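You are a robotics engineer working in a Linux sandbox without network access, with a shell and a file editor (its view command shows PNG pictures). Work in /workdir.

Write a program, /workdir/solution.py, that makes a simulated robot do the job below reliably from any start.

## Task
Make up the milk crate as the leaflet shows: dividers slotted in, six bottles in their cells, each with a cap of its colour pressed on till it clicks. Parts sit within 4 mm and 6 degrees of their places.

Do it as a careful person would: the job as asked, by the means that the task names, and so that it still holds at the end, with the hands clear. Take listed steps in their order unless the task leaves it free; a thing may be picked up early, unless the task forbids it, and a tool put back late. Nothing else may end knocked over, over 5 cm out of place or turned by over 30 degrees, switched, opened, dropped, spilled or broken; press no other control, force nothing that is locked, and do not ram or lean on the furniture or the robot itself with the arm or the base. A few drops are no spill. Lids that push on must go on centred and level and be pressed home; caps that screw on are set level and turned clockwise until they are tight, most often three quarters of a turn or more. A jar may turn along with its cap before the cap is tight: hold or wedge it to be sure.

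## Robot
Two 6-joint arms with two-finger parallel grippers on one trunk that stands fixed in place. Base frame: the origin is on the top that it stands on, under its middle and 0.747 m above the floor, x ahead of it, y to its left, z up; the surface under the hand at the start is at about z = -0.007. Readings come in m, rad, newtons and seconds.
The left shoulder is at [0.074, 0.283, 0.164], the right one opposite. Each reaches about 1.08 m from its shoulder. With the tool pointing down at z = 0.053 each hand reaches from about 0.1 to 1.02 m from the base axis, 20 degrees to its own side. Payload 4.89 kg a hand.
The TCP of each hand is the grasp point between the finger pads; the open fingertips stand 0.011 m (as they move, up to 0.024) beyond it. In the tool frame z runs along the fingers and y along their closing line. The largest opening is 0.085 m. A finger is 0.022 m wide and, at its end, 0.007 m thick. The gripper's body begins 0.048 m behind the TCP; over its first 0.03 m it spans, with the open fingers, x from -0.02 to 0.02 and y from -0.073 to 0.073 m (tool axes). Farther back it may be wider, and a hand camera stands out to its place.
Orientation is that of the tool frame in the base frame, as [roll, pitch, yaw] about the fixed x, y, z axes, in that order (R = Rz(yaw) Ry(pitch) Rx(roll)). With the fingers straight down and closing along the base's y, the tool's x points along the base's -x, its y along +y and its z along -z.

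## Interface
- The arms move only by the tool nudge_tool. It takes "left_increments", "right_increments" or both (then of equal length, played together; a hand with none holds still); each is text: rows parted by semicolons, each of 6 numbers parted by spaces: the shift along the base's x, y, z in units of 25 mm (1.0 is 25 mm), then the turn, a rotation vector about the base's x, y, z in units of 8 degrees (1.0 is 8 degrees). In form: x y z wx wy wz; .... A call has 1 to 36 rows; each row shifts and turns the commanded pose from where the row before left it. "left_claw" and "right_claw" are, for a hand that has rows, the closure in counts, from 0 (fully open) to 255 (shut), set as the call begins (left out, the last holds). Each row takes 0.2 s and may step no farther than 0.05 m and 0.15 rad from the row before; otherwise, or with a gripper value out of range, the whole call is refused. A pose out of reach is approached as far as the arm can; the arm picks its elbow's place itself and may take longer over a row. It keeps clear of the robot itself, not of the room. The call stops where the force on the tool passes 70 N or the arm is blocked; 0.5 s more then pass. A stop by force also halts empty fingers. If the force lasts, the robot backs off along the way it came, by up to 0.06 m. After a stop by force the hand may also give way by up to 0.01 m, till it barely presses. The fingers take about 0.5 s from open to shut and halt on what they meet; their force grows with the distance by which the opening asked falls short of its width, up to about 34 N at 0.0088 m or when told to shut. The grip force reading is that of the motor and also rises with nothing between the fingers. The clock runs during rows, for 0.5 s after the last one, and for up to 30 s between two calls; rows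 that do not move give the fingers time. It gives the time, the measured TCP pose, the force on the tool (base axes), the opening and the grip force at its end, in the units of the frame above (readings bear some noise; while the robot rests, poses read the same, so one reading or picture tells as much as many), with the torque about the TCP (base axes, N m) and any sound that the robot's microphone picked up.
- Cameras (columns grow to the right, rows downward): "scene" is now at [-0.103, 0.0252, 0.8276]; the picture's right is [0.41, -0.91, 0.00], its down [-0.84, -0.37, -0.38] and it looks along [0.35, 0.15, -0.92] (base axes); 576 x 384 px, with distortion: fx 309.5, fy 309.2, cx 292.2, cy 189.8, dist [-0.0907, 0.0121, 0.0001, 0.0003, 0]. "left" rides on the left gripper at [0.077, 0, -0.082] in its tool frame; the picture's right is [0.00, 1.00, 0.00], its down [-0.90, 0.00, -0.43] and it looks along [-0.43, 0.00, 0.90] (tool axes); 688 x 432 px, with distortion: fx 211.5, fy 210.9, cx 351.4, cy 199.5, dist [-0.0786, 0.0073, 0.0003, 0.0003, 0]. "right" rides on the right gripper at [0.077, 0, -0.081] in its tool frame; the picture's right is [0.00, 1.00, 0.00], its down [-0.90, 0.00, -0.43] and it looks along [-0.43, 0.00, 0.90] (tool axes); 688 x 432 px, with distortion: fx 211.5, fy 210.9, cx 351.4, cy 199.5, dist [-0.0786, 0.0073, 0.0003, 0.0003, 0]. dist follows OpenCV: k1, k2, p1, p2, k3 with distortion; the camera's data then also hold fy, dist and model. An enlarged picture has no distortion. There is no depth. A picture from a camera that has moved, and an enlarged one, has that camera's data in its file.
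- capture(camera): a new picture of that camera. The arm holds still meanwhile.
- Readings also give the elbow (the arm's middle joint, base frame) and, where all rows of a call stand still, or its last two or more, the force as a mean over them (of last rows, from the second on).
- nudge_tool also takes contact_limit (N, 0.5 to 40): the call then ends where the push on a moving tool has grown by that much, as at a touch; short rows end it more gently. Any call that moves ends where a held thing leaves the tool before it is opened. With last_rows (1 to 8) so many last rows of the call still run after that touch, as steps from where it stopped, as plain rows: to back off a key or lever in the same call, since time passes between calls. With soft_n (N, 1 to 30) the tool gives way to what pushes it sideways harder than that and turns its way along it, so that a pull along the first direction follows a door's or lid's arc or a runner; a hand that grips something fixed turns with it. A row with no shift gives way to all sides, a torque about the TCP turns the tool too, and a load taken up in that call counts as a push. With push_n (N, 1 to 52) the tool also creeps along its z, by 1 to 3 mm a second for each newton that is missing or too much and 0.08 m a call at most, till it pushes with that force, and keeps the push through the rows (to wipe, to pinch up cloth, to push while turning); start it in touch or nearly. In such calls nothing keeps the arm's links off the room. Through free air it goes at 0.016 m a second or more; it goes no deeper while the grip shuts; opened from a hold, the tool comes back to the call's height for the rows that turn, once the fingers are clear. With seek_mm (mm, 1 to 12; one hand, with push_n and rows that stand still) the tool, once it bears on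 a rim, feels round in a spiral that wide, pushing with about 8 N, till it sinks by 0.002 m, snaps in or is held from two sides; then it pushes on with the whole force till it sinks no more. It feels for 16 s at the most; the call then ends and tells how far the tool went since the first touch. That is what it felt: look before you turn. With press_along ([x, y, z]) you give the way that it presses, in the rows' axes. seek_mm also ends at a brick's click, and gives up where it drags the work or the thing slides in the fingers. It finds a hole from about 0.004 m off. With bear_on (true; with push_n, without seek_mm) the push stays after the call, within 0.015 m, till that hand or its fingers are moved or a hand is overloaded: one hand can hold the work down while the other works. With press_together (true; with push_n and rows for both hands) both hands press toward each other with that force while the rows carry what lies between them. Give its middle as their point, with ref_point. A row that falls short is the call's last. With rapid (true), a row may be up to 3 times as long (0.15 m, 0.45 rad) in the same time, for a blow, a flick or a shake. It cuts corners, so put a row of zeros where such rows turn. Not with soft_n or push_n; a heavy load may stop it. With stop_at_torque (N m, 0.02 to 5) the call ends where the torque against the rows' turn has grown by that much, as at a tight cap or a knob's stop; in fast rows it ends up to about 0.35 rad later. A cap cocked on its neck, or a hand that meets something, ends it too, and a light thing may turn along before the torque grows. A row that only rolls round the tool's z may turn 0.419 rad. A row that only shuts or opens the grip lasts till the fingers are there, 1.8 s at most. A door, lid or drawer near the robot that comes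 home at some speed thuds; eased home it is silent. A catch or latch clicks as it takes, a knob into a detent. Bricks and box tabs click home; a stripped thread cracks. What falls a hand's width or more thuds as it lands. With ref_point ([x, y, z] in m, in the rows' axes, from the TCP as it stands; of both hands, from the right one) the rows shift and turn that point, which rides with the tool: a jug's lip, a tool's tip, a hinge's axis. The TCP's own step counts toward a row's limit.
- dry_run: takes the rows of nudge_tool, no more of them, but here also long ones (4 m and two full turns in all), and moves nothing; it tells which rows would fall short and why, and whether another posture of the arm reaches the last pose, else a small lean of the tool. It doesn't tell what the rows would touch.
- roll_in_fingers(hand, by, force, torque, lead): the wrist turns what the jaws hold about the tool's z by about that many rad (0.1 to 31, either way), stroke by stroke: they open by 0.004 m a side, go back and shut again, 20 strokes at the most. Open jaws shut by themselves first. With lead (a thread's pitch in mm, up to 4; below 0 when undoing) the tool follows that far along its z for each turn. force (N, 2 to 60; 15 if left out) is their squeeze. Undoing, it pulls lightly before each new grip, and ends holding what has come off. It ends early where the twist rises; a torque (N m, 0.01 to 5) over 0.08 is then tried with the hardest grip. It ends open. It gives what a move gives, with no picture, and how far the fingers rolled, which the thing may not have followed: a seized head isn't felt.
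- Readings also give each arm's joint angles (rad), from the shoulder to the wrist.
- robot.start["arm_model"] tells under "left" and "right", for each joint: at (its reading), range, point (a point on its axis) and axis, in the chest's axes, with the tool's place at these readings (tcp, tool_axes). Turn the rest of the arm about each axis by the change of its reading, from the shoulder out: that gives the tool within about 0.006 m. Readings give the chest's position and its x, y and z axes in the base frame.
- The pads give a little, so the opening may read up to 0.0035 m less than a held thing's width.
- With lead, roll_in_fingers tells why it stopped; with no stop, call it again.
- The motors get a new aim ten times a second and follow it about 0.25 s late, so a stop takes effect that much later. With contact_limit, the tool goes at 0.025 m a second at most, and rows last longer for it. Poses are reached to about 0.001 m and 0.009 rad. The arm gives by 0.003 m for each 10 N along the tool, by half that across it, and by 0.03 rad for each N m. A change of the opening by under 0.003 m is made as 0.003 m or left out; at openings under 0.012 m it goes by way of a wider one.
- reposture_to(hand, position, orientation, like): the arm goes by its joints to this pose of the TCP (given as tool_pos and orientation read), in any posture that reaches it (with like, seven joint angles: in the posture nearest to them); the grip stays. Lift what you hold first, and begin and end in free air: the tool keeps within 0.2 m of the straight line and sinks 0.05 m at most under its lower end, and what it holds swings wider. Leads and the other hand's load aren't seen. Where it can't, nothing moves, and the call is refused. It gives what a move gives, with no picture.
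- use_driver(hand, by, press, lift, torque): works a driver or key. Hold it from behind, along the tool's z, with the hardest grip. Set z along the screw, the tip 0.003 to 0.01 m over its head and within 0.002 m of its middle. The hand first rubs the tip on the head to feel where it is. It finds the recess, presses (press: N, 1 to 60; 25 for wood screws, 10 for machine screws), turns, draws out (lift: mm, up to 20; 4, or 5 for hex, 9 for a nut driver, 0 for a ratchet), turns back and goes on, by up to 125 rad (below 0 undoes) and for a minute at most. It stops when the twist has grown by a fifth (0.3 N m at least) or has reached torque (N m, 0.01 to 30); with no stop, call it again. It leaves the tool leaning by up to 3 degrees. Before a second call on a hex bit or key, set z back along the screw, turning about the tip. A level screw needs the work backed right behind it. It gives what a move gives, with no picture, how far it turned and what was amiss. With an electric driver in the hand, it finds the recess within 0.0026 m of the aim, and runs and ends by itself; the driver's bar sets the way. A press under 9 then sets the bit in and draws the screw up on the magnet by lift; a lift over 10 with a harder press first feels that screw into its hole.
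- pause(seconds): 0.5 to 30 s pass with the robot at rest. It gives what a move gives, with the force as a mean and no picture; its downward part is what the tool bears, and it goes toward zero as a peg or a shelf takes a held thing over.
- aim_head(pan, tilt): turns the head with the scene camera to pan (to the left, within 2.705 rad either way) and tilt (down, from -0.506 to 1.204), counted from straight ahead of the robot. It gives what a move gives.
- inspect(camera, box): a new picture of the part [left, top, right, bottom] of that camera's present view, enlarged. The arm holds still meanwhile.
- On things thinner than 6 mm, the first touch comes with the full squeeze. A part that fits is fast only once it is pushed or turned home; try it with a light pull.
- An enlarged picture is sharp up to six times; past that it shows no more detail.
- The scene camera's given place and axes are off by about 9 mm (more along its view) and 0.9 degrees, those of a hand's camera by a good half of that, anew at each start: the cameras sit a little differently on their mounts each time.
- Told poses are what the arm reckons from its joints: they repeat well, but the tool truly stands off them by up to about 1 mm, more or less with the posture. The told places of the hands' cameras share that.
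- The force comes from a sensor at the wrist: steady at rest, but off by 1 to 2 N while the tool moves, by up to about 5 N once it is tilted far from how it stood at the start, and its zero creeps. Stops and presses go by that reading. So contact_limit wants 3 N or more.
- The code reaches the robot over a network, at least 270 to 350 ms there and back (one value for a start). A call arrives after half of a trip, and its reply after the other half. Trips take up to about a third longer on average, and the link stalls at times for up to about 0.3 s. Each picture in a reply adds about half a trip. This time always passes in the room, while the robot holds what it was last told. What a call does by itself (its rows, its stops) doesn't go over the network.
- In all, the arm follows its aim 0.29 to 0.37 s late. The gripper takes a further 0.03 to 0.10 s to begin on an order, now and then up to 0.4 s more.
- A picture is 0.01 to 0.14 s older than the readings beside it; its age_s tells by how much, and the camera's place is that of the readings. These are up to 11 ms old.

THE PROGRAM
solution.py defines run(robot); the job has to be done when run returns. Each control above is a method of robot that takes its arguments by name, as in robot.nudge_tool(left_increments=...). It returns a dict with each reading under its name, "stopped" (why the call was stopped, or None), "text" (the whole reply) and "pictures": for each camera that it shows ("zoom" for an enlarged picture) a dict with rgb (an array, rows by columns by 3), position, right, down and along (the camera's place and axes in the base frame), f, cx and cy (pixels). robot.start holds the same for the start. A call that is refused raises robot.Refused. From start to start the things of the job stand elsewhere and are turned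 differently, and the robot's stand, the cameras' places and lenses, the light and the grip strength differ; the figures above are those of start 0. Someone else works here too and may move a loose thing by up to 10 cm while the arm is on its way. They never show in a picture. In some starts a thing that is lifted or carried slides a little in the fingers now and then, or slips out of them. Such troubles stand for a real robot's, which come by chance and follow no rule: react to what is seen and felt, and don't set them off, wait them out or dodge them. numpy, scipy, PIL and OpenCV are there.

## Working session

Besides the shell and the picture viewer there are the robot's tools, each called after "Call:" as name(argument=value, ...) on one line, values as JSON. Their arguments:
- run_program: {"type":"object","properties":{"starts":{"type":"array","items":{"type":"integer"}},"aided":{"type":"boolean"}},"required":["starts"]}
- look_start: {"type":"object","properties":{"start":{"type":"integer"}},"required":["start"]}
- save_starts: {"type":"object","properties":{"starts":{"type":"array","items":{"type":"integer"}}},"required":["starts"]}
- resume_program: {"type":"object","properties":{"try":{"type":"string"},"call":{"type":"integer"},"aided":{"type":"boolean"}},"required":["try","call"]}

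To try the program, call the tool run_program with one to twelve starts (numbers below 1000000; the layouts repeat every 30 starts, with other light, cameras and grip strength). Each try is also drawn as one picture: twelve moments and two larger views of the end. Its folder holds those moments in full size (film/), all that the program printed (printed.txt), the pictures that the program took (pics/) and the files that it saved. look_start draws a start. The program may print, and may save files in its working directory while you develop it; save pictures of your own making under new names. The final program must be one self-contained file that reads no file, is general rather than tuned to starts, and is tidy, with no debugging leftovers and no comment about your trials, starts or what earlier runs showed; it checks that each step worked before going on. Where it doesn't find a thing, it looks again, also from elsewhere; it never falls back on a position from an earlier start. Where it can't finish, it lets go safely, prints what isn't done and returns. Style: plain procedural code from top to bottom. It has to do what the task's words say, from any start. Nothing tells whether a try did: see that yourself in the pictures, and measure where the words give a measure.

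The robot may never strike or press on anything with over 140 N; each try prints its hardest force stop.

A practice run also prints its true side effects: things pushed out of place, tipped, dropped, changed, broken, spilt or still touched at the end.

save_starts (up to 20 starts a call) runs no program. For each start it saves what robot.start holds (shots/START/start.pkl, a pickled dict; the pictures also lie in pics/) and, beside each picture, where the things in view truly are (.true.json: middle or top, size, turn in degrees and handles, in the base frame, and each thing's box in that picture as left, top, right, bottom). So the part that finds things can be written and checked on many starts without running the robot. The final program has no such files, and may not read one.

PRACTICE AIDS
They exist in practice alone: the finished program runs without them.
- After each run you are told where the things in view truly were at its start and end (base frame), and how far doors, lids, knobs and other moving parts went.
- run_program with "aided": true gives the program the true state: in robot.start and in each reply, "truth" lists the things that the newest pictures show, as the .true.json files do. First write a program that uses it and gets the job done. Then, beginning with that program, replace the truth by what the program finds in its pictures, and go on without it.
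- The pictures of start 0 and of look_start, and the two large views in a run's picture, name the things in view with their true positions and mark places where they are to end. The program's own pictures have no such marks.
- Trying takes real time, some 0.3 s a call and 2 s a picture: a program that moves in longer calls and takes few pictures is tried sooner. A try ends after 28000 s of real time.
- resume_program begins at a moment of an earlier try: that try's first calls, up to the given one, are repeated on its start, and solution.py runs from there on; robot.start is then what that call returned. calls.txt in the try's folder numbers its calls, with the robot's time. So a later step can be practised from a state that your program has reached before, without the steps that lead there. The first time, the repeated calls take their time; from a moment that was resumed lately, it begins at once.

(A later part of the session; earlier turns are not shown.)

```bash
cd /workdir
cp -r dev dev_bak5; ls runs/044_start5020/ runs/044_start5020/pics | head -150; sed -n 40,140p runs/044_start5020/calls.txt | cut -c1-170
```

```text
runs/044_start5020/:
calls.txt
film
film.png
pics
printed.txt
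solution.py

runs/044_start5020/pics:
000_left.json
000_left.png
000_right.json
000_right.png
000_scene.json
000_scene.png
007_scene.json
007_scene.png
008_left.json
008_left.png
009_right.json
009_right.png
011_left.json
011_left.png
014_left.json
014_left.png
016_right.json
016_right.png
019_right.json
019_right.png
023_left.json
023_left.png
024_zoom.json
024_zoom.png
027_left.json
027_left.png
028_zoom.json
028_zoom.png
030_left.json
030_left.png
031_zoom.json
031_zoom.png
034_left.json
034_left.png
035_zoom.json
035_zoom.png
037_left.json
037_left.png
038_zoom.json
038_zoom.png
041_left.json
041_left.png
042_zoom.json
042_zoom.png
046_right.json
046_right.png
047_zoom.json
047_zoom.png
050_right.json
050_right.png
051_zoom.json
051_zoom.png
054_right.json
054_right.png
055_zoom.json
055_zoom.png
058_right.json
058_right.png
059_zoom.json
059_zoom.png
061_right.json
061_right.png
062_zoom.json
062_zoom.png
065_right.json
065_right.png
066_zoom.json
066_zoom.png
069_right.json
069_right.png
071_right.json
071_right.png
080_right.json
080_right.png
081_zoom.json
081_zoom.png
101_scene.json
101_scene.png
102_left.json
102_left.png
103_right.json
103_right.png
105_left.json
105_left.png
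107_left.json
107_left.png
110_right.json
110_right.png
112_right.json
112_right.png
116_left.json
116_left.png
118_left.json
118_left.png
121_left.json
121_left.png
123_left.json
123_left.png
125_left.json
125_left.png
128_left.json
128_left.png
132_right.json
132_right.png
134_right.json
134_right.png
144_right.json
144_right.png
145_zoom.json
145_zoom.png
156_left.json
156_left.png
158_left.json
158_left.png
160_left.json
160_left.png
163_left.json
163_left.png
165_left.json
165_left.png
167_left.json
167_left.png
173_scene.json
173_scene.png
174_left.json
174_left.png
175_right.json
175_right.png
177_left.json
177_left.png
179_left.json
179_left.png
181_right.json
181_right.png
183_right.json
183_right.png
186_left.json
186_left.png
188_left.json
188_left.png
190_left.json
40 87.8 s nudge_tool
41 88.2 s capture
42 88.8 s inspect
43 91.2 s nudge_tool
44 91.7 s capture
45 92.2 s inspect
46 98.3 s nudge_tool
47 98.7 s capture
48 99.2 s inspect
49 101.8 s nudge_tool
50 102.2 s capture
51 102.8 s inspect
52 105.1 s nudge_tool
53 105.5 s capture
54 106.0 s inspect
55 126.7 s nudge_tool
56 127.1 s capture
57 129.1 s nudge_tool
58 129.4 s capture
59 131.1 s nudge_tool
60 134.6 s nudge_tool
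61 136.7 s nudge_tool
62 138.4 s nudge_tool
63 140.5 s nudge_tool
64 143.2 s nudge_tool
65 143.5 s capture
66 144.2 s inspect
67 145.7 s nudge_tool
68 147.6 s nudge_tool
69 150.7 s nudge_tool
70 153.5 s nudge_tool
71 154.8 s nudge_tool
72 156.7 s nudge_tool
73 158.5 s nudge_tool
74 160.6 s nudge_tool
75 164.5 s nudge_tool
76 167.0 s nudge_tool
77 168.5 s nudge_tool
78 170.2 s nudge_tool
79 172.1 s nudge_tool
80 175.6 s nudge_tool
81 177.2 s nudge_tool
82 179.8 s nudge_tool
83 180.1 s capture
84 180.7 s capture
85 181.3 s capture
86 183.7 s nudge_tool
87 184.1 s capture
88 187.3 s nudge_tool
89 187.7 s capture
90 190.2 s nudge_tool
91 190.6 s capture
92 195.4 s nudge_tool
93 195.8 s capture
94 200.9 s nudge_tool
95 205.9 s nudge_tool
96 206.3 s capture
97 208.9 s nudge_tool
98 209.3 s capture
99 212.4 s nudge_tool
100 212.8 s capture
101 216.1 s nudge_tool
102 216.5 s capture
103 219.1 s nudge_tool
104 219.5 s capture
105 227.8 s nudge_tool
106 228.2 s capture
107 257.7 s nudge_tool
108 263.6 s nudge_tool
109 264.0 s capture
110 265.7 s nudge_tool
111 266.0 s capture
112 267.6 s nudge_tool
113 271.4 s nudge_tool
114 273.2 s nudge_tool
115 274.9 s nudge_tool
116 276.4 s nudge_tool
117 279.7 s nudge_tool
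118 286.1 s nudge_tool
119 286.5 s capture
120 287.2 s inspect
121 288.7 s nudge_tool
122 290.0 s nudge_tool
123 291.9 s nudge_tool
124 296.0 s nudge_tool
125 300.5 s nudge_tool
126 302.2 s nudge_tool
127 304.0 s nudge_tool
128 305.3 s nudge_tool
129 309.6 s nudge_tool
130 310.0 s capture
131 312.7 s nudge_tool
132 313.1 s capture
133 316.2 s nudge_tool
134 316.6 s capture
135 319.9 s nudge_tool
136 320.3 s capture
137 322.9 s nudge_tool
138 323.4 s capture
139 331.6 s nudge_tool
140 332.0 s capture
```

View /workdir/runs/044_start5020/film.png

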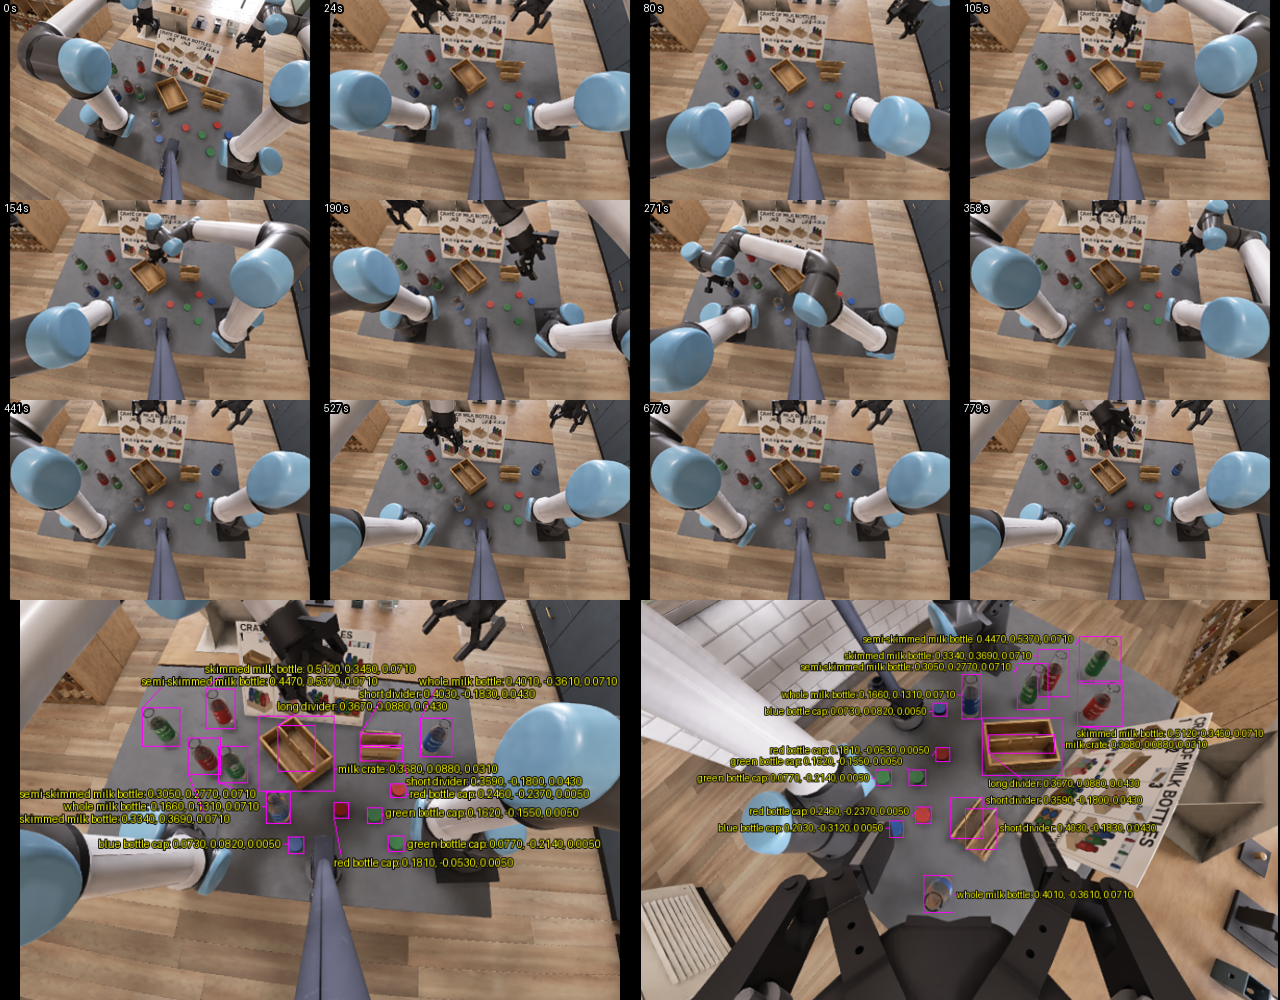

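```bash
cd /workdir && python - <<'E'
import re
L=[l.split() for l in open('runs/044_start5014/calls.txt')]
s=''.join({'nudge_tool':'.','capture':'c','inspect':'Z','aim_head':'h'}[l[3]] for l in L if len(l)>3 and l[0].isdigit())
for i in range(0,len(s),100): print(i+1, L[i][1], s[i:i+100])
E
cp solution.py tmp/clean_044.py
cat > solution.py <<'E'
def run(robot):
    print(robot.start["text"])
    robot.capture(camera="right")
E
```

```text
1 1.5 h....ccc.c.c.c.c.cZ.cZ.cZ.cZ.cZ.cZ..cZ.cZ.cZ.cZ.cZ.cZ.c.c......cZ.............cZ.c.c......cZ........
101 210.5 ......cZ.c.c......cZ..............cZ.c.c......cZ........cZ.c.c......cZ........cZ..c.c......cZ.......
201 396.6 ..............cZ.....................cZ......................cZ..........c.c......cZ........cZ..c.c.
301 592.5 .....cZ........cZ..c.c......cZ........cZ..c.c......cZ.......cZ.......cZ.......cZ.......cZ.......cZ..
401 791.3 ......cZ.......cZ.......cZ........cZ.........c.c.c......cZ.......cZ.......cZ.......cZ.......cZ......
501 997.0 .cZ.......cZ.......cZ.......cZ.......cZ.........c.c......cZ.......cZ.......cZ.......cZ.......cZ.....
601 1197.5 ..cZ.......cZ.......cZ.......cZ.......cZ.........c.c......cZ.......cZ.......cZ.......cZ.......cZ....
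701 1394.1 ...cZ.......cZ.......cZ.......cZ.......cZ.........c.c......cZ.......cZ.......cZ.......cZ.......cZ...
801 1589.4 ....cZ.......cZ.......cZ......................cZ......................cZ.........c..c.c......cZ.....
901 1807.6 ....c.c......cZ........cZ.c.c......cZ.........c......c.c......cZ.........c.......c.c......cZ........
1001 1998.5 .c......c.c......cZ.........c......c.c......cZ.........c......c.c......cZ.........c......
```

Call:
resume_program(try="044_start5020", call=76)

```text
start 5020: the program ran to its end; ended at 168 s after 1 calls; force stops 0; side effects: dairy long is still touched; picture: runs/045_start5020/film.png
truly, at the start (base frame, m): milk crate middle [0.367, 0.088, 0.031], turned 39.0 degrees; long divider middle [0.449, -0.186, 0.043], turned -94.0 degrees; short divider middle [0.359, -0.18, 0.043], turned -94.0 degrees; short divider middle [0.404, -0.183, 0.043], turned -94.0 degrees; whole milk bottle middle [0.248, 0.417, 0.071], turned -20.0 degrees; whole milk bottle middle [0.166, 0.131, 0.071], turned 25.0 degrees; semi-skimmed milk bottle middle [0.305, 0.277, 0.071], turned 63.0 degrees; semi-skimmed milk bottle middle [0.447, 0.537, 0.071], turned 25.0 degrees; skimmed milk bottle middle [0.334, 0.369, 0.071], turned 77.0 degrees; skimmed milk bottle middle [0.512, 0.345, 0.071], turned -60.0 degrees; blue bottle cap middle [0.203, -0.312, 0.005], turned 1.0 degrees; blue bottle cap middle [0.073, 0.082, 0.005], turned -148.0 degrees; green bottle cap middle [0.162, -0.155, 0.005], turned 21.0 degrees; green bottle cap middle [0.077, -0.214, 0.005], turned -26.0 degrees; red bottle cap middle [0.246, -0.237, 0.005], turned -34.0 degrees; red bottle cap middle [0.181, -0.053, 0.005], turned -48.0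 degrees
truly, at the end (base frame, m): milk crate middle [0.368, 0.088, 0.031], turned 39.0 degrees; long divider middle [0.367, 0.088, 0.043], turned -141.0 degrees; short divider middle [0.359, -0.18, 0.043], turned -94.0 degrees; short divider middle [0.403, -0.183, 0.043], turned -94.0 degrees; whole milk bottle middle [0.248, 0.417, 0.071], turned -20.0 degrees; whole milk bottle middle [0.166, 0.131, 0.071], turned 25.0 degrees; semi-skimmed milk bottle middle [0.305, 0.277, 0.071], turned 63.0 degrees; semi-skimmed milk bottle middle [0.447, 0.537, 0.071], turned 25.0 degrees; skimmed milk bottle middle [0.334, 0.369, 0.071], turned 77.0 degrees; skimmed milk bottle middle [0.512, 0.345, 0.071], turned -60.0 degrees; blue bottle cap middle [0.203, -0.312, 0.005], turned 1.0 degrees; blue bottle cap middle [0.073, 0.082, 0.005], turned -148.0 degrees; green bottle cap middle [0.162, -0.155, 0.005], turned 21.0 degrees; green bottle cap middle [0.077, -0.214, 0.005], turned -26.0 degrees; red bottle cap middle [0.246, -0.237, 0.005], turned -34.0 degrees; red bottle cap middle [0.181, -0.053, 0.005], turned -48.0 degrees
t: 167.0
left_tool_pos: [0.1786, 0.3139, 0.657]
left_orientation: [3.14, -0.002, 1.913]
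left_force: [0.3, 0.3, -0.3]
left_torque: [-0.03, 0.04, 0.0]
left_finger_gap: 0.0853
left_gripper_force: 0.0
left_joint angles: [-0.269, -0.452, 0.0, 0.904, 0.454, 1.573, -1.497]
left_elbow: [-0.1171, 0.364, 0.5461]
right_tool_pos: [0.3668, 0.0877, 0.1029]
right_orientation: [-3.141, 0.0, -2.466]
right_force: [-0.4, -0.2, 1.4]
right_torque: [0.04, -0.08, 0.0]
right_finger_gap: 0.0
right_gripper_force: 30.3
right_joint angles: [0.799, 0.363, 0.0, 1.792, 2.155, 1.571, 0.124]
right_elbow: [0.16, -0.307, 0.5609]
right joints allow a turn about the tool's z of: [2.793, -3.142]
chest position: [-0.0, -0.0001, 0.1641]
chest axes: [[1.0, 0.0, 0.0], [0.0, 1.0, 0.0], [0.0, 0.0, 1.0]]
head pan, tilt: [0.0, 1.199]
stopped in row 8 (right hand): the force on the tool changed by as much as was asked; the commanded pose now lies on the row's line, as far along as the tool got
```

View /workdir/runs/044_start5014/film.png

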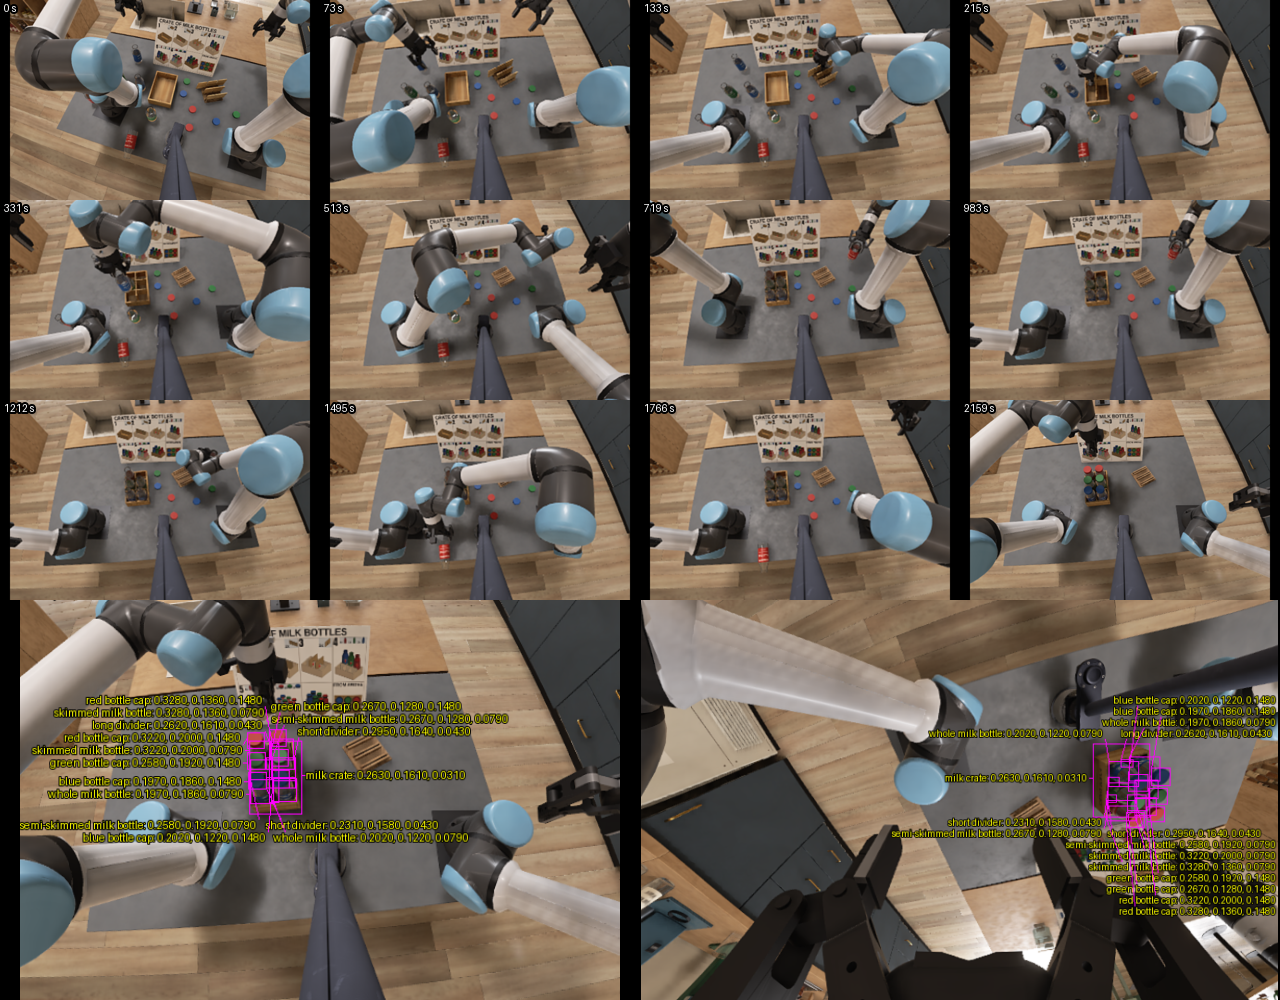

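```bash
cd /workdir && cp tmp/clean_044.py solution.py && cat tmp/mont.py; cat tmp/dv.py; cat dev/w_trace.py; python - <<'E'
import os
L=[l.split() for l in open('runs/044_start5014/calls.txt')]
P=sorted([f for f in os.listdir('runs/044_start5014/pics') if f.endswith('png') and not f.startswith('000')],key=lambda f:int(f.split('_')[0]))
C=[l for l in L if len(l)>3 and l[3] in('capture','inspect')]
print(len(P),len(C))
print([(c[0],p) for c,p in zip(C,P) if 175<int(c[0])<460 or 780<int(c[0])<910])
E
```

```text
import sys
from PIL import Image, ImageDraw
def mont(files, cols, out, scale=1.0, labels=None):
    ims=[Image.open(f).convert('RGB') if isinstance(f,str) else Image.fromarray(f) for f in files]
    w=max(i.width for i in ims); h=max(i.height for i in ims)
    w=int(w*scale);h=int(h*scale)
    rows=(len(ims)+cols-1)//cols
    M=Image.new('RGB',(w*cols,h*rows))
    for k,i in enumerate(ims):
        i=i.resize((int(i.width*scale),int(i.height*scale)),Image.LANCZOS)
        if labels: ImageDraw.Draw(i).text((3,3),str(labels[k]),fill=(255,255,0))
        M.paste(i,((k%cols)*w,(k//cols)*h))
    M.save(out)
if __name__=='__main__':
    mont(sys.argv[4:],int(sys.argv[1]),sys.argv[2],float(sys.argv[3]),sys.argv[4:])
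import json,cv2,numpy as np,glob,pickle,os,sys
from PIL import Image
np.set_printoptions(precision=4,suppress=True,linewidth=200)
def load(f):
    j=json.load(open(f.replace('.png','.json'))); p={k:(np.array(v) if isinstance(v,list) else v) for k,v in j.items()}
    p['rgb']=np.array(Image.open(f).convert('RGB')); return p
def proj0(pic,P):
    d=np.array(P)-pic['position']; z=d@pic['along']; x=d@pic['right']/z; y=d@pic['down']/z
    k=pic.get('dist',np.zeros(5)); r2=x*x+y*y; g=1+k[0]*r2+k[1]*r2*r2
    return np.stack([pic['f']*x*g+pic['cx'],pic.get('fy',pic['f'])*y*g+pic['cy']],-1)
def plane_img(pic,o,ax,ay,w,h,res,grid=0.05):
    U,V=np.meshgrid(np.arange(w)*res,np.arange(h)*res)
    P=np.array(o)+U[...,None]*np.array(ax)+V[...,None]*np.array(ay)
    im=cv2.remap(pic['rgb'],proj0(pic,P).astype(np.float32),None,cv2.INTER_LINEAR)
    if grid:
        n=int(round(grid/res)); im[::n,::3]=(255,255,0); im[::3,::n]=(255,255,0)
    return im
def save(im,f='tmp/m1.png'): Image.fromarray(im).save(f)
def load_survey(d):
    log,truth=pickle.load(open(d+'/survey.pkl','rb'))
    for v in log: v['rgb']=cv2.imdecode(v['rgb'],1)
    return log,truth
sys.path.insert(0,'/workdir/tmp')
from mont import mont
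def load_log(d):
    log=pickle.load(open(d+'/log.pkl','rb'))
    for v in log: v['rgb']=cv2.imdecode(v['rgb'],1)
    return log
def parts(*n):
    for k in n: exec(open(glob.glob(f'/workdir/dev/p{k}_*.py')[0]).read(),globals())
SURVEYS=[d for d in sorted(glob.glob('/workdir/runs/00[89]_start*')+glob.glob('/workdir/runs/010_start*'),key=lambda d:int(d.split('start')[1])) if os.path.exists(d+'/survey.pkl')]
def new_job():
    return SimpleNamespace(table=-0.005,things=[],gains={},mounts={c:np.zeros(6) for c in ('scene','left','right')})
def pad(im): return cv2.copyMakeBorder(im,0,432-im.shape[0],0,688-im.shape[1],0)
def truth_things(truth):
    T=[]
    for t in truth:
        k=[k for k in ('cap','bottle','crate','long divider','short divider','rack') if k in t['name']]
        if not k: continue
        n=t['name']; col='green' if 'semi' in n or 'green' in n else 'blue' if 'whole' in n or 'blue' in n else 'red' if k[0] in('cap','bottle') else 'wood'
        R=turn(np.radians(t['yaw'])*UP); p=np.array(t['centre'])-t['size'][2]/2*UP
        if t['tilt']>45:
            R=R@turn([np.pi/2,0,0]); p=np.array(t['centre'])-R[:,2]*t['size'][2]/2
        o=new_thing(k[0],p,R,col); o.tilt=t['tilt']; o.centre=np.array(t['centre'])
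        if not any(x.kind==o.kind and np.linalg.norm(x.centre-o.centre)<0.01 for x in T): T.append(o)
    return T
def fieldpic(job,v):
    f=lambda n:field(job,v,n)[...,None]
    return np.clip(f('wood')*[200,160,0]+f('red')*[255,0,0]+f('green')*[0,255,0]+f('blue')*[0,80,255]+f('paper')*[150,150,150],0,255).astype(np.uint8)
def draw(job,v,im,edges,p,R,col=(255,0,255)):
    e=(camera_pose(job,v)[0]-p)@R; on=np.sum((e-edges[:,:3])*edges[:,6:9],1)*np.sum((e-edges[:,:3])*edges[:,9:12],1)<0
    for x in edges[on]:
        u=project(job,v,p+np.array([x[:3]-x[3:6]*0.3,x[:3]+x[3:6]*0.3])@R.T)
        cv2.line(im,*[tuple(int(round(a*16)) for a in w) for w in u],col,1,cv2.LINE_AA,4)
    return im
def fitpad(im):
    s=min(431.9/im.shape[0],687.9/im.shape[1])
    return pad(im if im.shape[:2]==(432,688) else cv2.resize(im,(int(im.shape[1]*s),int(im.shape[0]*s)),interpolation=cv2.INTER_AREA))
def mounts_for(d):
    n=d.split('start')[1]; f=[s for s in SURVEYS if s.endswith('start'+n)]
    return pickle.load(open(f[0]+'/mounts.pkl','rb')) if f else None
NEW=sorted(glob.glob('/workdir/runs/022_start*'),key=lambda d:int(d.split('start')[1]))
def mounts_for(d):
    n=d.split('start')[1]; f=[s for s in NEW+SURVEYS if s.endswith('start'+n)]
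    return pickle.load(open(f[0]+'/mounts.pkl','rb')) if f else None
def mkview(job,v):
    job.aim=dict(v['tool']); job.reading={h+'_finger_gap':v['gap'][h] for h in v['gap']}
    return new_view(job,v['camera'],v)
def allparts(): parts(*'0123456789a')
def new_job():
    return SimpleNamespace(table=-0.005,things=[],gains={},mounts={c:np.zeros(6) for c in ('scene','left','right')},held=dict.fromkeys(HANDS),outlines=outlines(),calibrated=list(HANDS))
def trace(d): return pickle.load(open(d+'/log.pkl','rb'))
def restore(d,v):
    job=SimpleNamespace(**pickle.loads(v['state']),outlines=outlines())
    vars(job).setdefault('snags',{h:[] for h in HANDS})
    if known(job,'rack'): note_rack(job)
    if 'camera' not in v: return job,None
    f=picfile(d,v)
    return job,new_view(job,v['camera'],dict(v,rgb=np.array(Image.open(f).convert('RGB'))))
def callmap(d): return [0]+[int(l.split()[0]) for l in open(d+'/calls.txt') if l.split()[-1] in('nudge_tool','capture','inspect','aim_head','pause')]
def picfile(d,v): return glob.glob('%s/pics/%03d_*.png'%(d,callmap(d)[v['n']]))[0]
def picfile(d,v): return [f for f in sorted(glob.glob(d+'/pics/*.png')) if not os.path.basename(f).startswith('000')][v['k']]
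def at(run,s,n):
    d='/workdir/runs/%03d_start%d'%(run,s); v=[v for v in trace(d) if 'camera' in v and v['n']==n][0]
    job,view=restore(d,v); return job,view,v
def big(view,k=2):
    v=SimpleNamespace(**vars(view)); v.focal=view.focal*k; v.middle=view.middle*k+(k-1)/2; return v,cv2.resize(view.rgb,None,fx=k,fy=k,interpolation=cv2.INTER_CUBIC)
def grid(ims,cols):
    ims=list(ims)+[0*ims[0]]*(-len(ims)%cols); save(np.vstack([np.hstack(ims[i:i+cols]) for i in range(0,len(ims),cols)]))


# ======================= DEV WRAPPER (not part of the solution)
import pickle,time,copy,traceback
np.set_printoptions(precision=4,suppress=True,linewidth=200)
D=SimpleNamespace(log=[],truth=[],job=None,n=0,stack=[],cpu=time.process_time(),seen={},cap=800,fails=0,maxfails=20)
def truth_things(truth):
    T=[]
    for t in truth:
        k=[k for k in ('cap','bottle','crate','long divider','short divider','rack') if k in t['name']]
        if not k: continue
        n=t['name']; col='green' if 'semi' in n or 'green' in n else 'blue' if 'whole' in n or 'blue' in n else 'red' if k[0] in('cap','bottle') else 'wood'
        o=new_thing(k[0],np.array(t['centre'])-t['size'][2]/2*UP,turn(np.radians(t['yaw'])*UP),col); o.tilt=t['tilt']; o.centre=np.array(t['centre']); o.h=t['size'][2]/2; T.append(o)
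    return T
def say(*a): D.fails+=a[0]=='!FAILED'; print('%6.1f #%d'%(D.job.reading['t'] if D.job else 0,D.n),' '*len(D.stack),*a)
def err(t,frame=LEVEL):
    c=[o for o in truth_things(D.truth) if o.kind==t.kind and o.colour==t.colour]
    if not c: return '?'
    o=min(c,key=lambda o:np.linalg.norm(o.centre-in_base(t,o.h*UP))); e=(in_base(t,o.h*UP)-o.centre)@frame*1000
    y=np.degrees((yaw_of(t.axes@o.axes.T)+np.pi/2)%np.pi-np.pi/2)
    return 'err %.1f %.1f %.1f'%tuple(e)+(' yaw %.1f'%y if t.colour=='wood' else '')+(' tilt %d'%o.tilt if o.tilt else '')
class Spy:
    def __init__(s,r): s.r=r; s.start=r.start; s.Refused=r.Refused
    def __getattr__(s,name):
        def call(**k):
            if D.n>D.cap or D.fails>D.maxfails: raise RuntimeError('cap')
            r=getattr(s.r,name)(**k); D.n+=1
            if name=='capture' or name=='inspect' and 0: D.truth=r.get('truth',[])
            if r.get('stopped') and 'as much as was asked' not in r['stopped']: say('!STOP',r['stopped'])
            if 'out of reach' in r['text']: say('!REACH')
            if r.get('heard') and r['heard']!='snap': say('!HEARD',r['heard'])
            return r
        return call
def wrap(name,before=None,after=None):
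    f=globals()[name]
    def g(*a,**k):
        c=before(*a,**k) if before else None
        D.stack.append(name)
        try: r=f(*a,**k)
        finally: D.stack.pop()
        if after: after(r,c,*a,**k)
        return r
    globals()[name]=g
def state(job): return pickle.dumps({k:v for k,v in vars(job).items() if k not in('robot','reading','outlines')}|{'reading':{k:v for k,v in job.reading.items() if k!='pictures'}})
def _v(r,c,job,cam,pic):
    D.job=job; D.log.append(dict(pic,rgb=None,camera=cam,n=D.n,k=sum('camera' in v for v in D.log),stack=list(D.stack),truth=D.truth,state=state(job)))
wrap('new_view',None,_v)
def _score(r,c,*a,**k): D.score=r[0]
wrap('refine',None,_score)
nm=lambda t:'%s %s'%(t.colour,t.kind) if t.colour!='wood' else t.kind
wrap('survey',lambda job:setattr(D,'job',job),lambda r,c,job:say('survey done, table %.4f cpu %.0f'%(job.table,time.process_time()-D.cpu)))
wrap('search',lambda job,*a:say('!SEARCH' if 'survey' not in D.stack or job.calibrated else 'search',[m for e in STOCK for m in missing(job,*e)] if job.things else ''))
wrap('take_stock',lambda job,*a:len(job.things),lambda r,c,job,v,l:say('stock',len(v),r,[m for e in STOCK for m in missing(job,*e)],[(nm(t),middle_of(t).round(3).tolist(),'' if is_upright(t) else 'lying') for t in job.things[c:] if c>1 or not is_upright(t)]))
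wrap('calibrate',None,lambda r,c,job,v,crate,h:say('calibrate' if r else '!calibrate',v[0].camera,len(v),r,err(crate)))
wrap('find_again',lambda job,v,t,l:middle_of(t),lambda r,c,job,v,t,l:r and say('!MOVED',nm(t),c.round(3),middle_of(t).round(3),'' if is_upright(t) else 'lying',err(t)))
wrap('measure',lambda job,v,t:t.position,lambda r,c,job,v,t:say('measure' if r else '!measure',D.stack[-1],nm(t),'%.2f'%D.score,'by %.1f'%(1000*np.linalg.norm(t.position-c)),err(t,tool_pose(job,v[0].camera)[1]) if v[0].camera!='scene' else ''))
wrap('measure_hold',lambda job,v,g:(g.hold.position,g.hold.axes),lambda r,c,job,v,g:say('hold',g.thing.kind,'%.2f'%D.score,'by',((g.hold.position-c[0])*1000).round(1),'%.1f'%np.degrees(turn_between(c[1],g.hold.axes)[1]),err(held_thing(job,g.hand),tool_pose(job,g.hand)[1])))
def _t(job,g,p): D.log.append(dict(n=D.n,state=state(job),stack=['transfer'])); say('---',nm(g.thing),g.hand,'cost %.1f'%g.hold.cost,'!MAKESHIFT %.3f'%g.hold.width if g.hold.makeshift else '',g.thing.position.round(3),'->',p.position.round(3),'' if p.home else 'ASIDE','cpu %.0f'%(time.process_time()-D.cpu))
wrap('transfer',_t)
wrap('feel',None,lambda r,c,job,h,p,s,*a:r and say('touch',D.stack[-1].replace('slot_in','lower')[:5],'%.1f'%(1000*(job.aim[h][0][2]-D.seat[2]) if D.stack[-1] in('lower','slot_in') else r*1000)))
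wrap('lower',lambda job,h,s:setattr(D,'seat',s)); wrap('slot_in',lambda job,h,s:vars(D).update(seat=s,free=None)); wrap('square_up')
wrap('sight'); wrap('choose_draw',None,lambda r,c,job,b:say('!DRAW',r and (r.hand,r.hold.width,round(r.hold.cost,1),(r.onward-r.position).round(2))))
wrap('find_board',None,lambda r,c,job,v,b,reach:say('!BOARD',r,len(v),middle_of(b).round(3),round(np.degrees(np.arccos(b.axes[2,2]))),err(b)))
wrap('trace_board')
for _n in ('pinch','hand_over','sits_well','take','put','lower','slot_in','press_home','advance'): wrap(_n,None,lambda r,c,job,*a,_n=_n:r or say('!FAILED',_n,[round(finger_gap(job,h),4) for h in HANDS]))
wrap('close_in'); wrap('calibrate_hand'); wrap('let_go',lambda *a:say('!LETGO'))
def _p(r,c,job,h,P,A,gap=None,**k):
    if 'push_n' in k: say('push',k['push_n'],job.heard,'top %.1f'%(1000*(tool_pose(job,h)[0][2]-tip_length(PRESS_GAP)-job.table)))
    elif 'slot_in' in D.stack and len(P)!=3 or 'slot_in' in D.stack and D.free is None:
        F=np.array(job.reading[h+'_force']); b=np.array([np.cross(UP,job.reading[h+'_torque'])@A[-1][:,0]-F[2]*job.held[h].hold.position[0],F@A[-1][:,0],F[2],np.cross(UP,job.reading[h+'_torque']-np.cross(.15*UP,F))@A[-1][:,0]])
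        if D.free is None or job.aim[h][0][2]>D.seat[2]+.07: D.free=b
        elif job.aim[h][0][2]>D.seat[2]+.03: say('tq %.2f fx %.1f fz %.1f ts %.2f'%tuple(b-D.free),'at %.1f'%(1000*(tool_pose(job,h)[0][2]-D.seat[2])),'hx %.1f'%(1000*job.held[h].hold.position[0]))
wrap('play',None,_p)
_run=run
def run(robot):
    try: _run(Spy(robot))
    except RuntimeError: say('!CAPPED')
    except Exception: print('!EXC',traceback.format_exc(-2))
    say('end cpu %.0f'%(time.process_time()-D.cpu))
    pickle.dump(D.log,open('log.pkl','wb'))
    print('\n'*3000)
241 241
[('179', '209_right.png'), ('180', '210_zoom.png'), ('183', '213_left.png'), ('185', '215_left.png'), ('192', '223_left.png'), ('193', '224_zoom.png'), ('215', '248_left.png'), ('216', '249_zoom.png'), ('238', '273_left.png'), ('239', '274_zoom.png'), ('262', '298_left.png'), ('263', '299_zoom.png'), ('274', '311_right.png'), ('276', '313_right.png'), ('283', '321_right.png'), ('284', '322_zoom.png'), ('293', '331_right.png'), ('294', '332_zoom.png'), ('297', '336_right.png'), ('299', '338_right.png'), ('306', '345_right.png'), ('307', '346_zoom.png'), ('316', '356_right.png'), ('317', '357_zoom.png'), ('320', '360_left.png'), ('322', '362_left.png'), ('329', '369_left.png'), ('330', '370_zoom.png'), ('339', '380_left.png'), ('340', '381_zoom.png'), ('343', '384_right.png'), ('345', '387_right.png'), ('352', '394_right.png'), ('353', '395_zoom.png'), ('361', '404_right.png'), ('362', '405_zoom.png'), ('370', '413_right.png'), ('371', '414_zoom.png'), ('379', '422_right.png'), ('380', '423_zoom.png'), ('388', '432_right.png'), ('389', '433_zoom.png'), ('397', '441_right.png'), ('398', '442_zoom.png'), ('407', '452_right.png'), ('408', '453_zoom.png'), ('416', '461_right.png'), ('417', '462_zoom.png'), ('425', '470_right.png'),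 ('426', '471_zoom.png'), ('435', '481_right.png'), ('436', '482_zoom.png'), ('446', '492_right.png'), ('448', '494_right.png'), ('450', '497_right.png'), ('457', '504_right.png'), ('458', '505_zoom.png'), ('787', '844_right.png'), ('788', '845_zoom.png'), ('796', '854_right.png'), ('797', '855_zoom.png'), ('805', '863_right.png'), ('806', '864_zoom.png'), ('814', '872_right.png'), ('815', '873_zoom.png'), ('823', '881_right.png'), ('824', '882_zoom.png'), ('847', '906_right.png'), ('848', '907_zoom.png'), ('871', '930_right.png'), ('872', '931_zoom.png'), ('882', '941_right.png'), ('885', '945_left.png'), ('887', '947_left.png'), ('894', '954_left.png'), ('895', '955_zoom.png'), ('905', '965_left.png'), ('907', '967_left.png')]
```

```bash
cd /workdir/runs/044_start5014/pics && python /workdir/tmp/mont.py 3 /workdir/tmp/m1.png 0.7 215_left.png 223_left.png 224_zoom.png 248_left.png 273_left.png 298_left.png 384_right.png 387_right.png 394_right.png 881_right.png 941_right.png 945_left.png
```

```text
(no output)
```

View /workdir/tmp/m1.png

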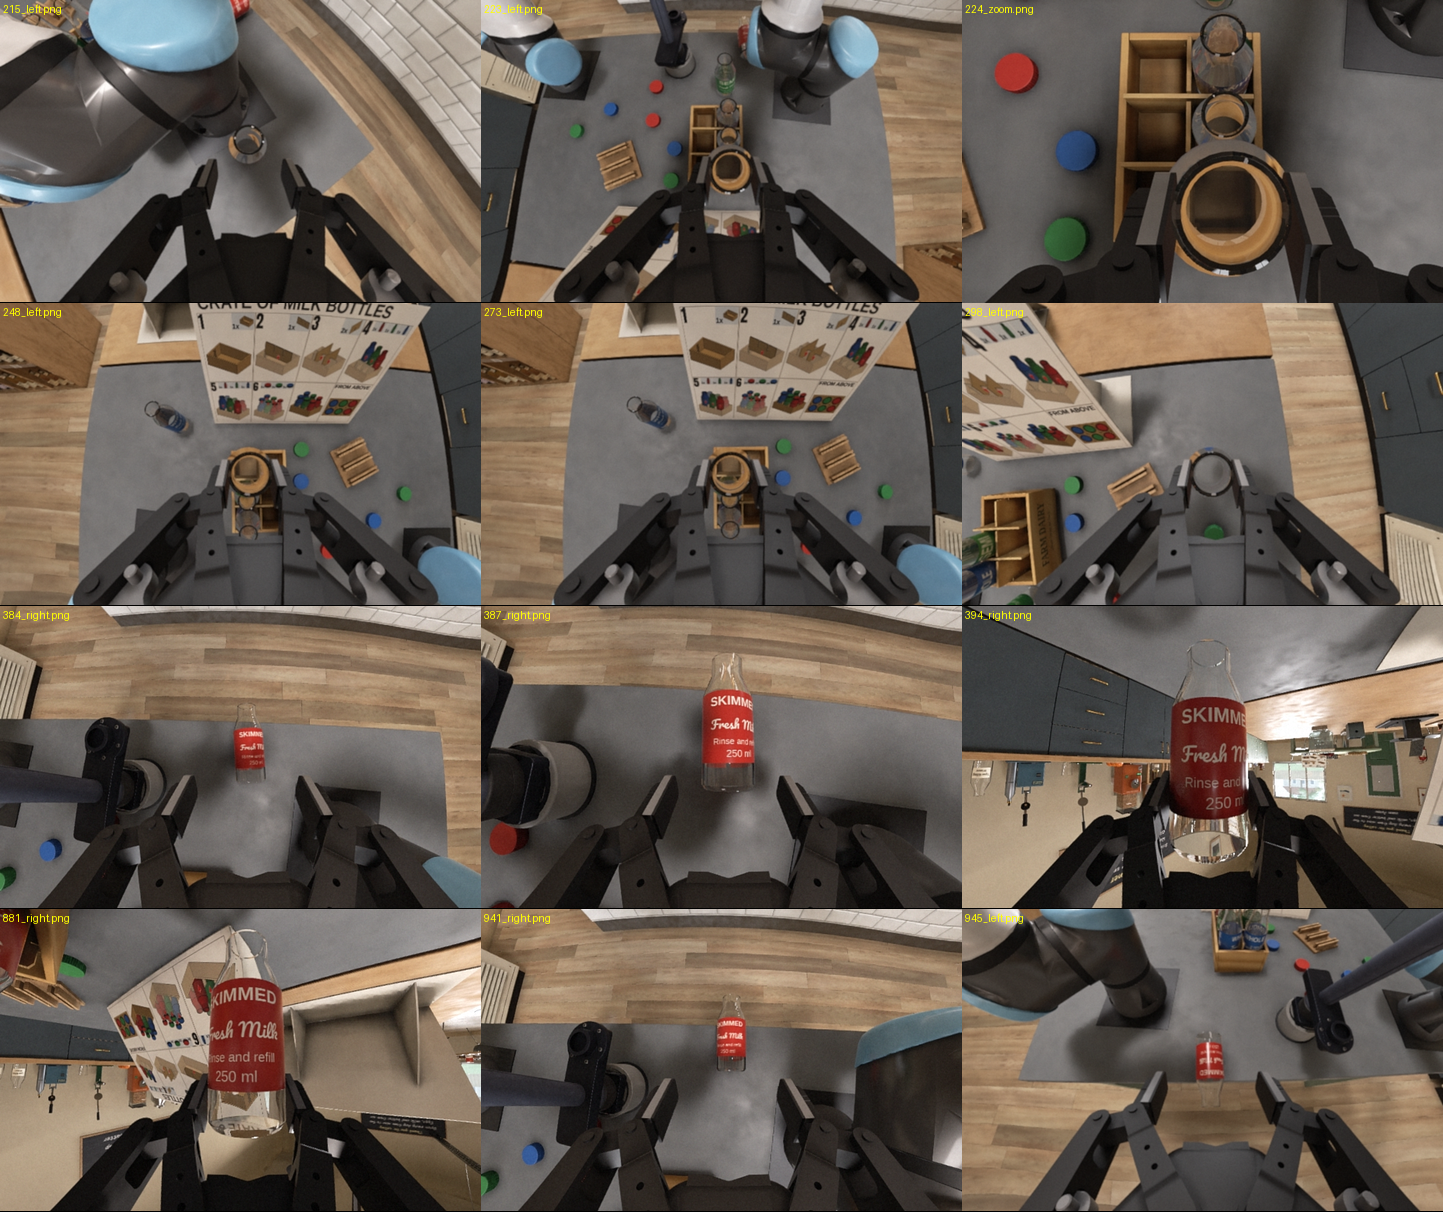

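```bash
cd /workdir
cat tmp/b7.py; for f in runs/0{27,28,35,36,40,43}_*/printed.txt; do grep -A12 -E -- "--- .* bottle .* cost (2.4|3.6|4.8)" $f | grep -E -- "---|hold|touch|sits" | cut -c1-120 | sed "s|^|$(echo $f | cut -c6-18) |"; done | head -90
```

```text
import glob,re,sys
from collections import Counter
tot=Counter()
for f in sorted(sum([glob.glob('runs/%s*/printed.txt'%r) for r in sys.argv[2:]],[])):
    for blk in open(f).read().split('--- ')[1:]:
        kind=' '.join(blk.split()[:2])
        if sys.argv[1] not in kind or 'ASIDE' in blk: continue
        T=re.findall(r'touch lower (\S+)|tq (\S+)',blk); T=[a or '('+b+')' for a,b in T]
        if T: tot[kind]+=1
        if len(T)>1: print(f[5:17],kind,blk.split()[2],' '.join(T)[:130])
print(tot)
035_start210/  355.4 #174   --- green bottle left cost 2.4  [ 0.172  0.489 -0.007] -> [0.    0.032 0.008]  cpu 53
035_start210/  361.9 #176   --- green bottle left cost 2.4  [ 0.169  0.486 -0.007] -> [0.    0.032 0.008]  cpu 55
035_start210/  388.8 #189      hold bottle 0.64 by [1.2 0.  3.6] 1.2 err -0.0 1.3 -0.4 tilt 1
035_start210/  403.5 #194       touch lower -0.4
035_start210/  408.3 #199     measure sits_well crate 0.76 by 0.4 err -0.5 -0.9 -1.0 yaw -0.7
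035_start210/  408.3 #199     measure sits_well green bottle 0.75 by 1.7 err -0.5 -0.2 -1.0
035_start210/  408.3 #199   --- red bottle right cost 0.0  [ 0.228  0.405 -0.007] -> [0.064 0.032 0.008]  cpu 57
036_start212/  544.9 #288   --- red bottle left cost 2.4  [-0.088 -0.046 -0.009] -> [ 0.064 -0.032  0.008]  cpu 54
036_start212/  564.8 #292   --- red bottle left cost 2.4  [-0.076 -0.041 -0.009] -> [ 0.064 -0.032  0.008]  cpu 55
036_start212/  576.5 #295   --- red bottle left cost 3.6  [-0.087 -0.04  -0.009] -> [ 0.064 -0.032  0.008]  cpu 55
036_start212/  586.8 #300   --- red bottle right cost 2.4  [-0.084 -0.035 -0.009] -> [ 0.064 -0.032  0.008]  cpu 59
036_start212/  621.9 #313      hold bottle 0.61 by [ 9.   0.  -0.9] 1.7 err -0.0 -0.3 -1.0 tilt 1
036_start212/  629.7 #317       touch lower 74.4
036_start212/  633.1 #319       touch lower 74.4
036_start212/  636.3 #321       touch lower 74.7
036_start212/  639.5 #323       touch lower 74.6
036_start212/  642.9 #325       touch lower 74.6
036_start212/  646.1 #327       touch lower 74.3
036_start212/  649.4 #329       touch lower 74.5
036_start212/  652.6 #331       touch lower 74.3
036_start214/  353.2 #177   --- red bottle left cost 2.4  [ 0.051  0.544 -0.004] -> [0.064 0.032 0.008]  cpu 51
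036_start214/  382.6 #190      hold bottle 0.86 by [4.1 0.  2.8] 1.4 err 1.4 0.7 -1.0 tilt 1
036_start214/  397.5 #195       touch lower 1.5
036_start214/  402.2 #200     measure sits_well crate 0.73 by 0.6 err -1.1 0.7 -1.8 yaw 0.7
036_start214/  402.2 #200     measure sits_well red bottle 1.03 by 2.2 err -0.5 0.3 -1.4
036_start214/  402.2 #200   --- blue bottle left cost 0.0  [ 0.427  0.416 -0.004] -> [-0.064 -0.032  0.008]  cpu 53
036_start214/  422.8 #212      hold bottle 1.22 by [ 0.1  0.  -0.6] -0.2 err -1.4 -0.3 -1.7
040_start270/  266.2 #137   --- green bottle left cost 2.4  [ 0.164  0.492 -0.006] -> [0.    0.032 0.008]  cpu 51
040_start270/  275.2 #142   --- green bottle left cost 3.6  [ 0.163  0.491 -0.006] -> [0.    0.032 0.008]  cpu 53
040_start270/  324.7 #167   --- green bottle left cost 2.4  [ 0.168  0.493 -0.006] -> [0.    0.032 0.008]  cpu 56
040_start270/  353.1 #180      hold bottle 0.78 by [-0.5  0.   0.7] 0.0 err 0.3 -1.2 -0.1 tilt 1
040_start270/  367.6 #185       touch lower 0.6
040_start270/  371.9 #190     measure sits_well crate 0.63 by 1.6 err 1.0 -0.6 -1.8 yaw -0.3
040_start270/  371.9 #190     measure sits_well green bottle 0.63 by 1.5 err 0.7 -0.0 -1.6
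040_start270/  371.9 #190   --- red bottle right cost 0.0  [ 0.228  0.403 -0.006] -> [0.064 0.032 0.008]  cpu 59
040_start270/  399.2 #203      hold bottle 1.19 by [-0.9  0.   0.2] -0.3 err -0.9 0.7 -0.9
040_start287/  262.4 #137   --- red bottle right cost 2.4  [ 0.221  0.505 -0.002] -> [0.064 0.032 0.008]  cpu 48
040_start287/  289.1 #150      hold bottle 0.64 by [ 2.1 -0.   3.1] 1.9 err 0.0 0.5 1.3 tilt 1
040_start287/  303.4 #155       touch lower -1.0
040_start287/  307.7 #160     measure sits_well crate 0.53 by 0.4 err -0.2 0.6 -0.6 yaw -0.2
040_start287/  307.7 #160     measure sits_well red bottle 0.53 by 2.1 err 0.0 0.7 -0.8
040_start287/  307.7 #160   --- blue bottle right cost 0.0  [ 0.134  0.21  -0.002] -> [-0.064  0.032  0.008]  cpu 51
040_start287/  328.4 #173      hold bottle 1.15 by [-0.7  0.   0.3] -0.6 err -0.2 -0.4 -1.2
040_start291/  271.6 #134   --- green bottle right cost 2.4  [ 0.191  0.48  -0.004] -> [0.    0.032 0.008]  cpu 40
040_start291/  302.6 #148      hold bottle 0.60 by [3.3 0.  2.2] 1.3 err 2.3 -0.6 -2.3 tilt 1
040_start291/  316.9 #153       touch lower 2.0
040_start291/  321.4 #158     measure sits_well crate 0.76 by 0.2 err 0.1 -0.3 -1.9 yaw 0.6
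040_start291/  321.4 #158     measure sits_well green bottle 0.66 by 3.1 err -0.2 0.5 -2.1
040_start291/  330.3 #162   --- blue bottle right cost 0.0  [-0.042  0.269 -0.004] -> [-0.064  0.032  0.008]  cpu 43
040_start291/  363.0 #175      hold bottle 0.88 by [-1.3  0.   0.2] -0.4 err -0.6 -0.4 -2.0
043_start3064  349.1 #181   --- red bottle left cost 2.4  [ 0.053  0.546 -0.007] -> [0.064 0.032 0.008]  cpu 57
043_start3064  377.3 #194      hold bottle 0.74 by [1.4 0.  3.7] 1.0 err 1.0 0.6 0.2 tilt 1
043_start3064  391.2 #199       touch lower -0.0
043_start3064  395.6 #204     measure sits_well crate 0.67 by 0.9 err -0.4 0.7 -0.9 yaw -0.1
043_start3064  395.6 #204     measure sits_well red bottle 0.95 by 3.0 err 0.1 -0.0 -0.5
043_start3064  395.6 #204   --- blue bottle left cost 0.0  [ 0.429  0.414 -0.007] -> [-0.064 -0.032  0.008]  cpu 58
043_start3064  414.9 #216      hold bottle 1.17 by [-1.3  0.   0.9] -0.3 err -0.6 -0.2 0.4
```

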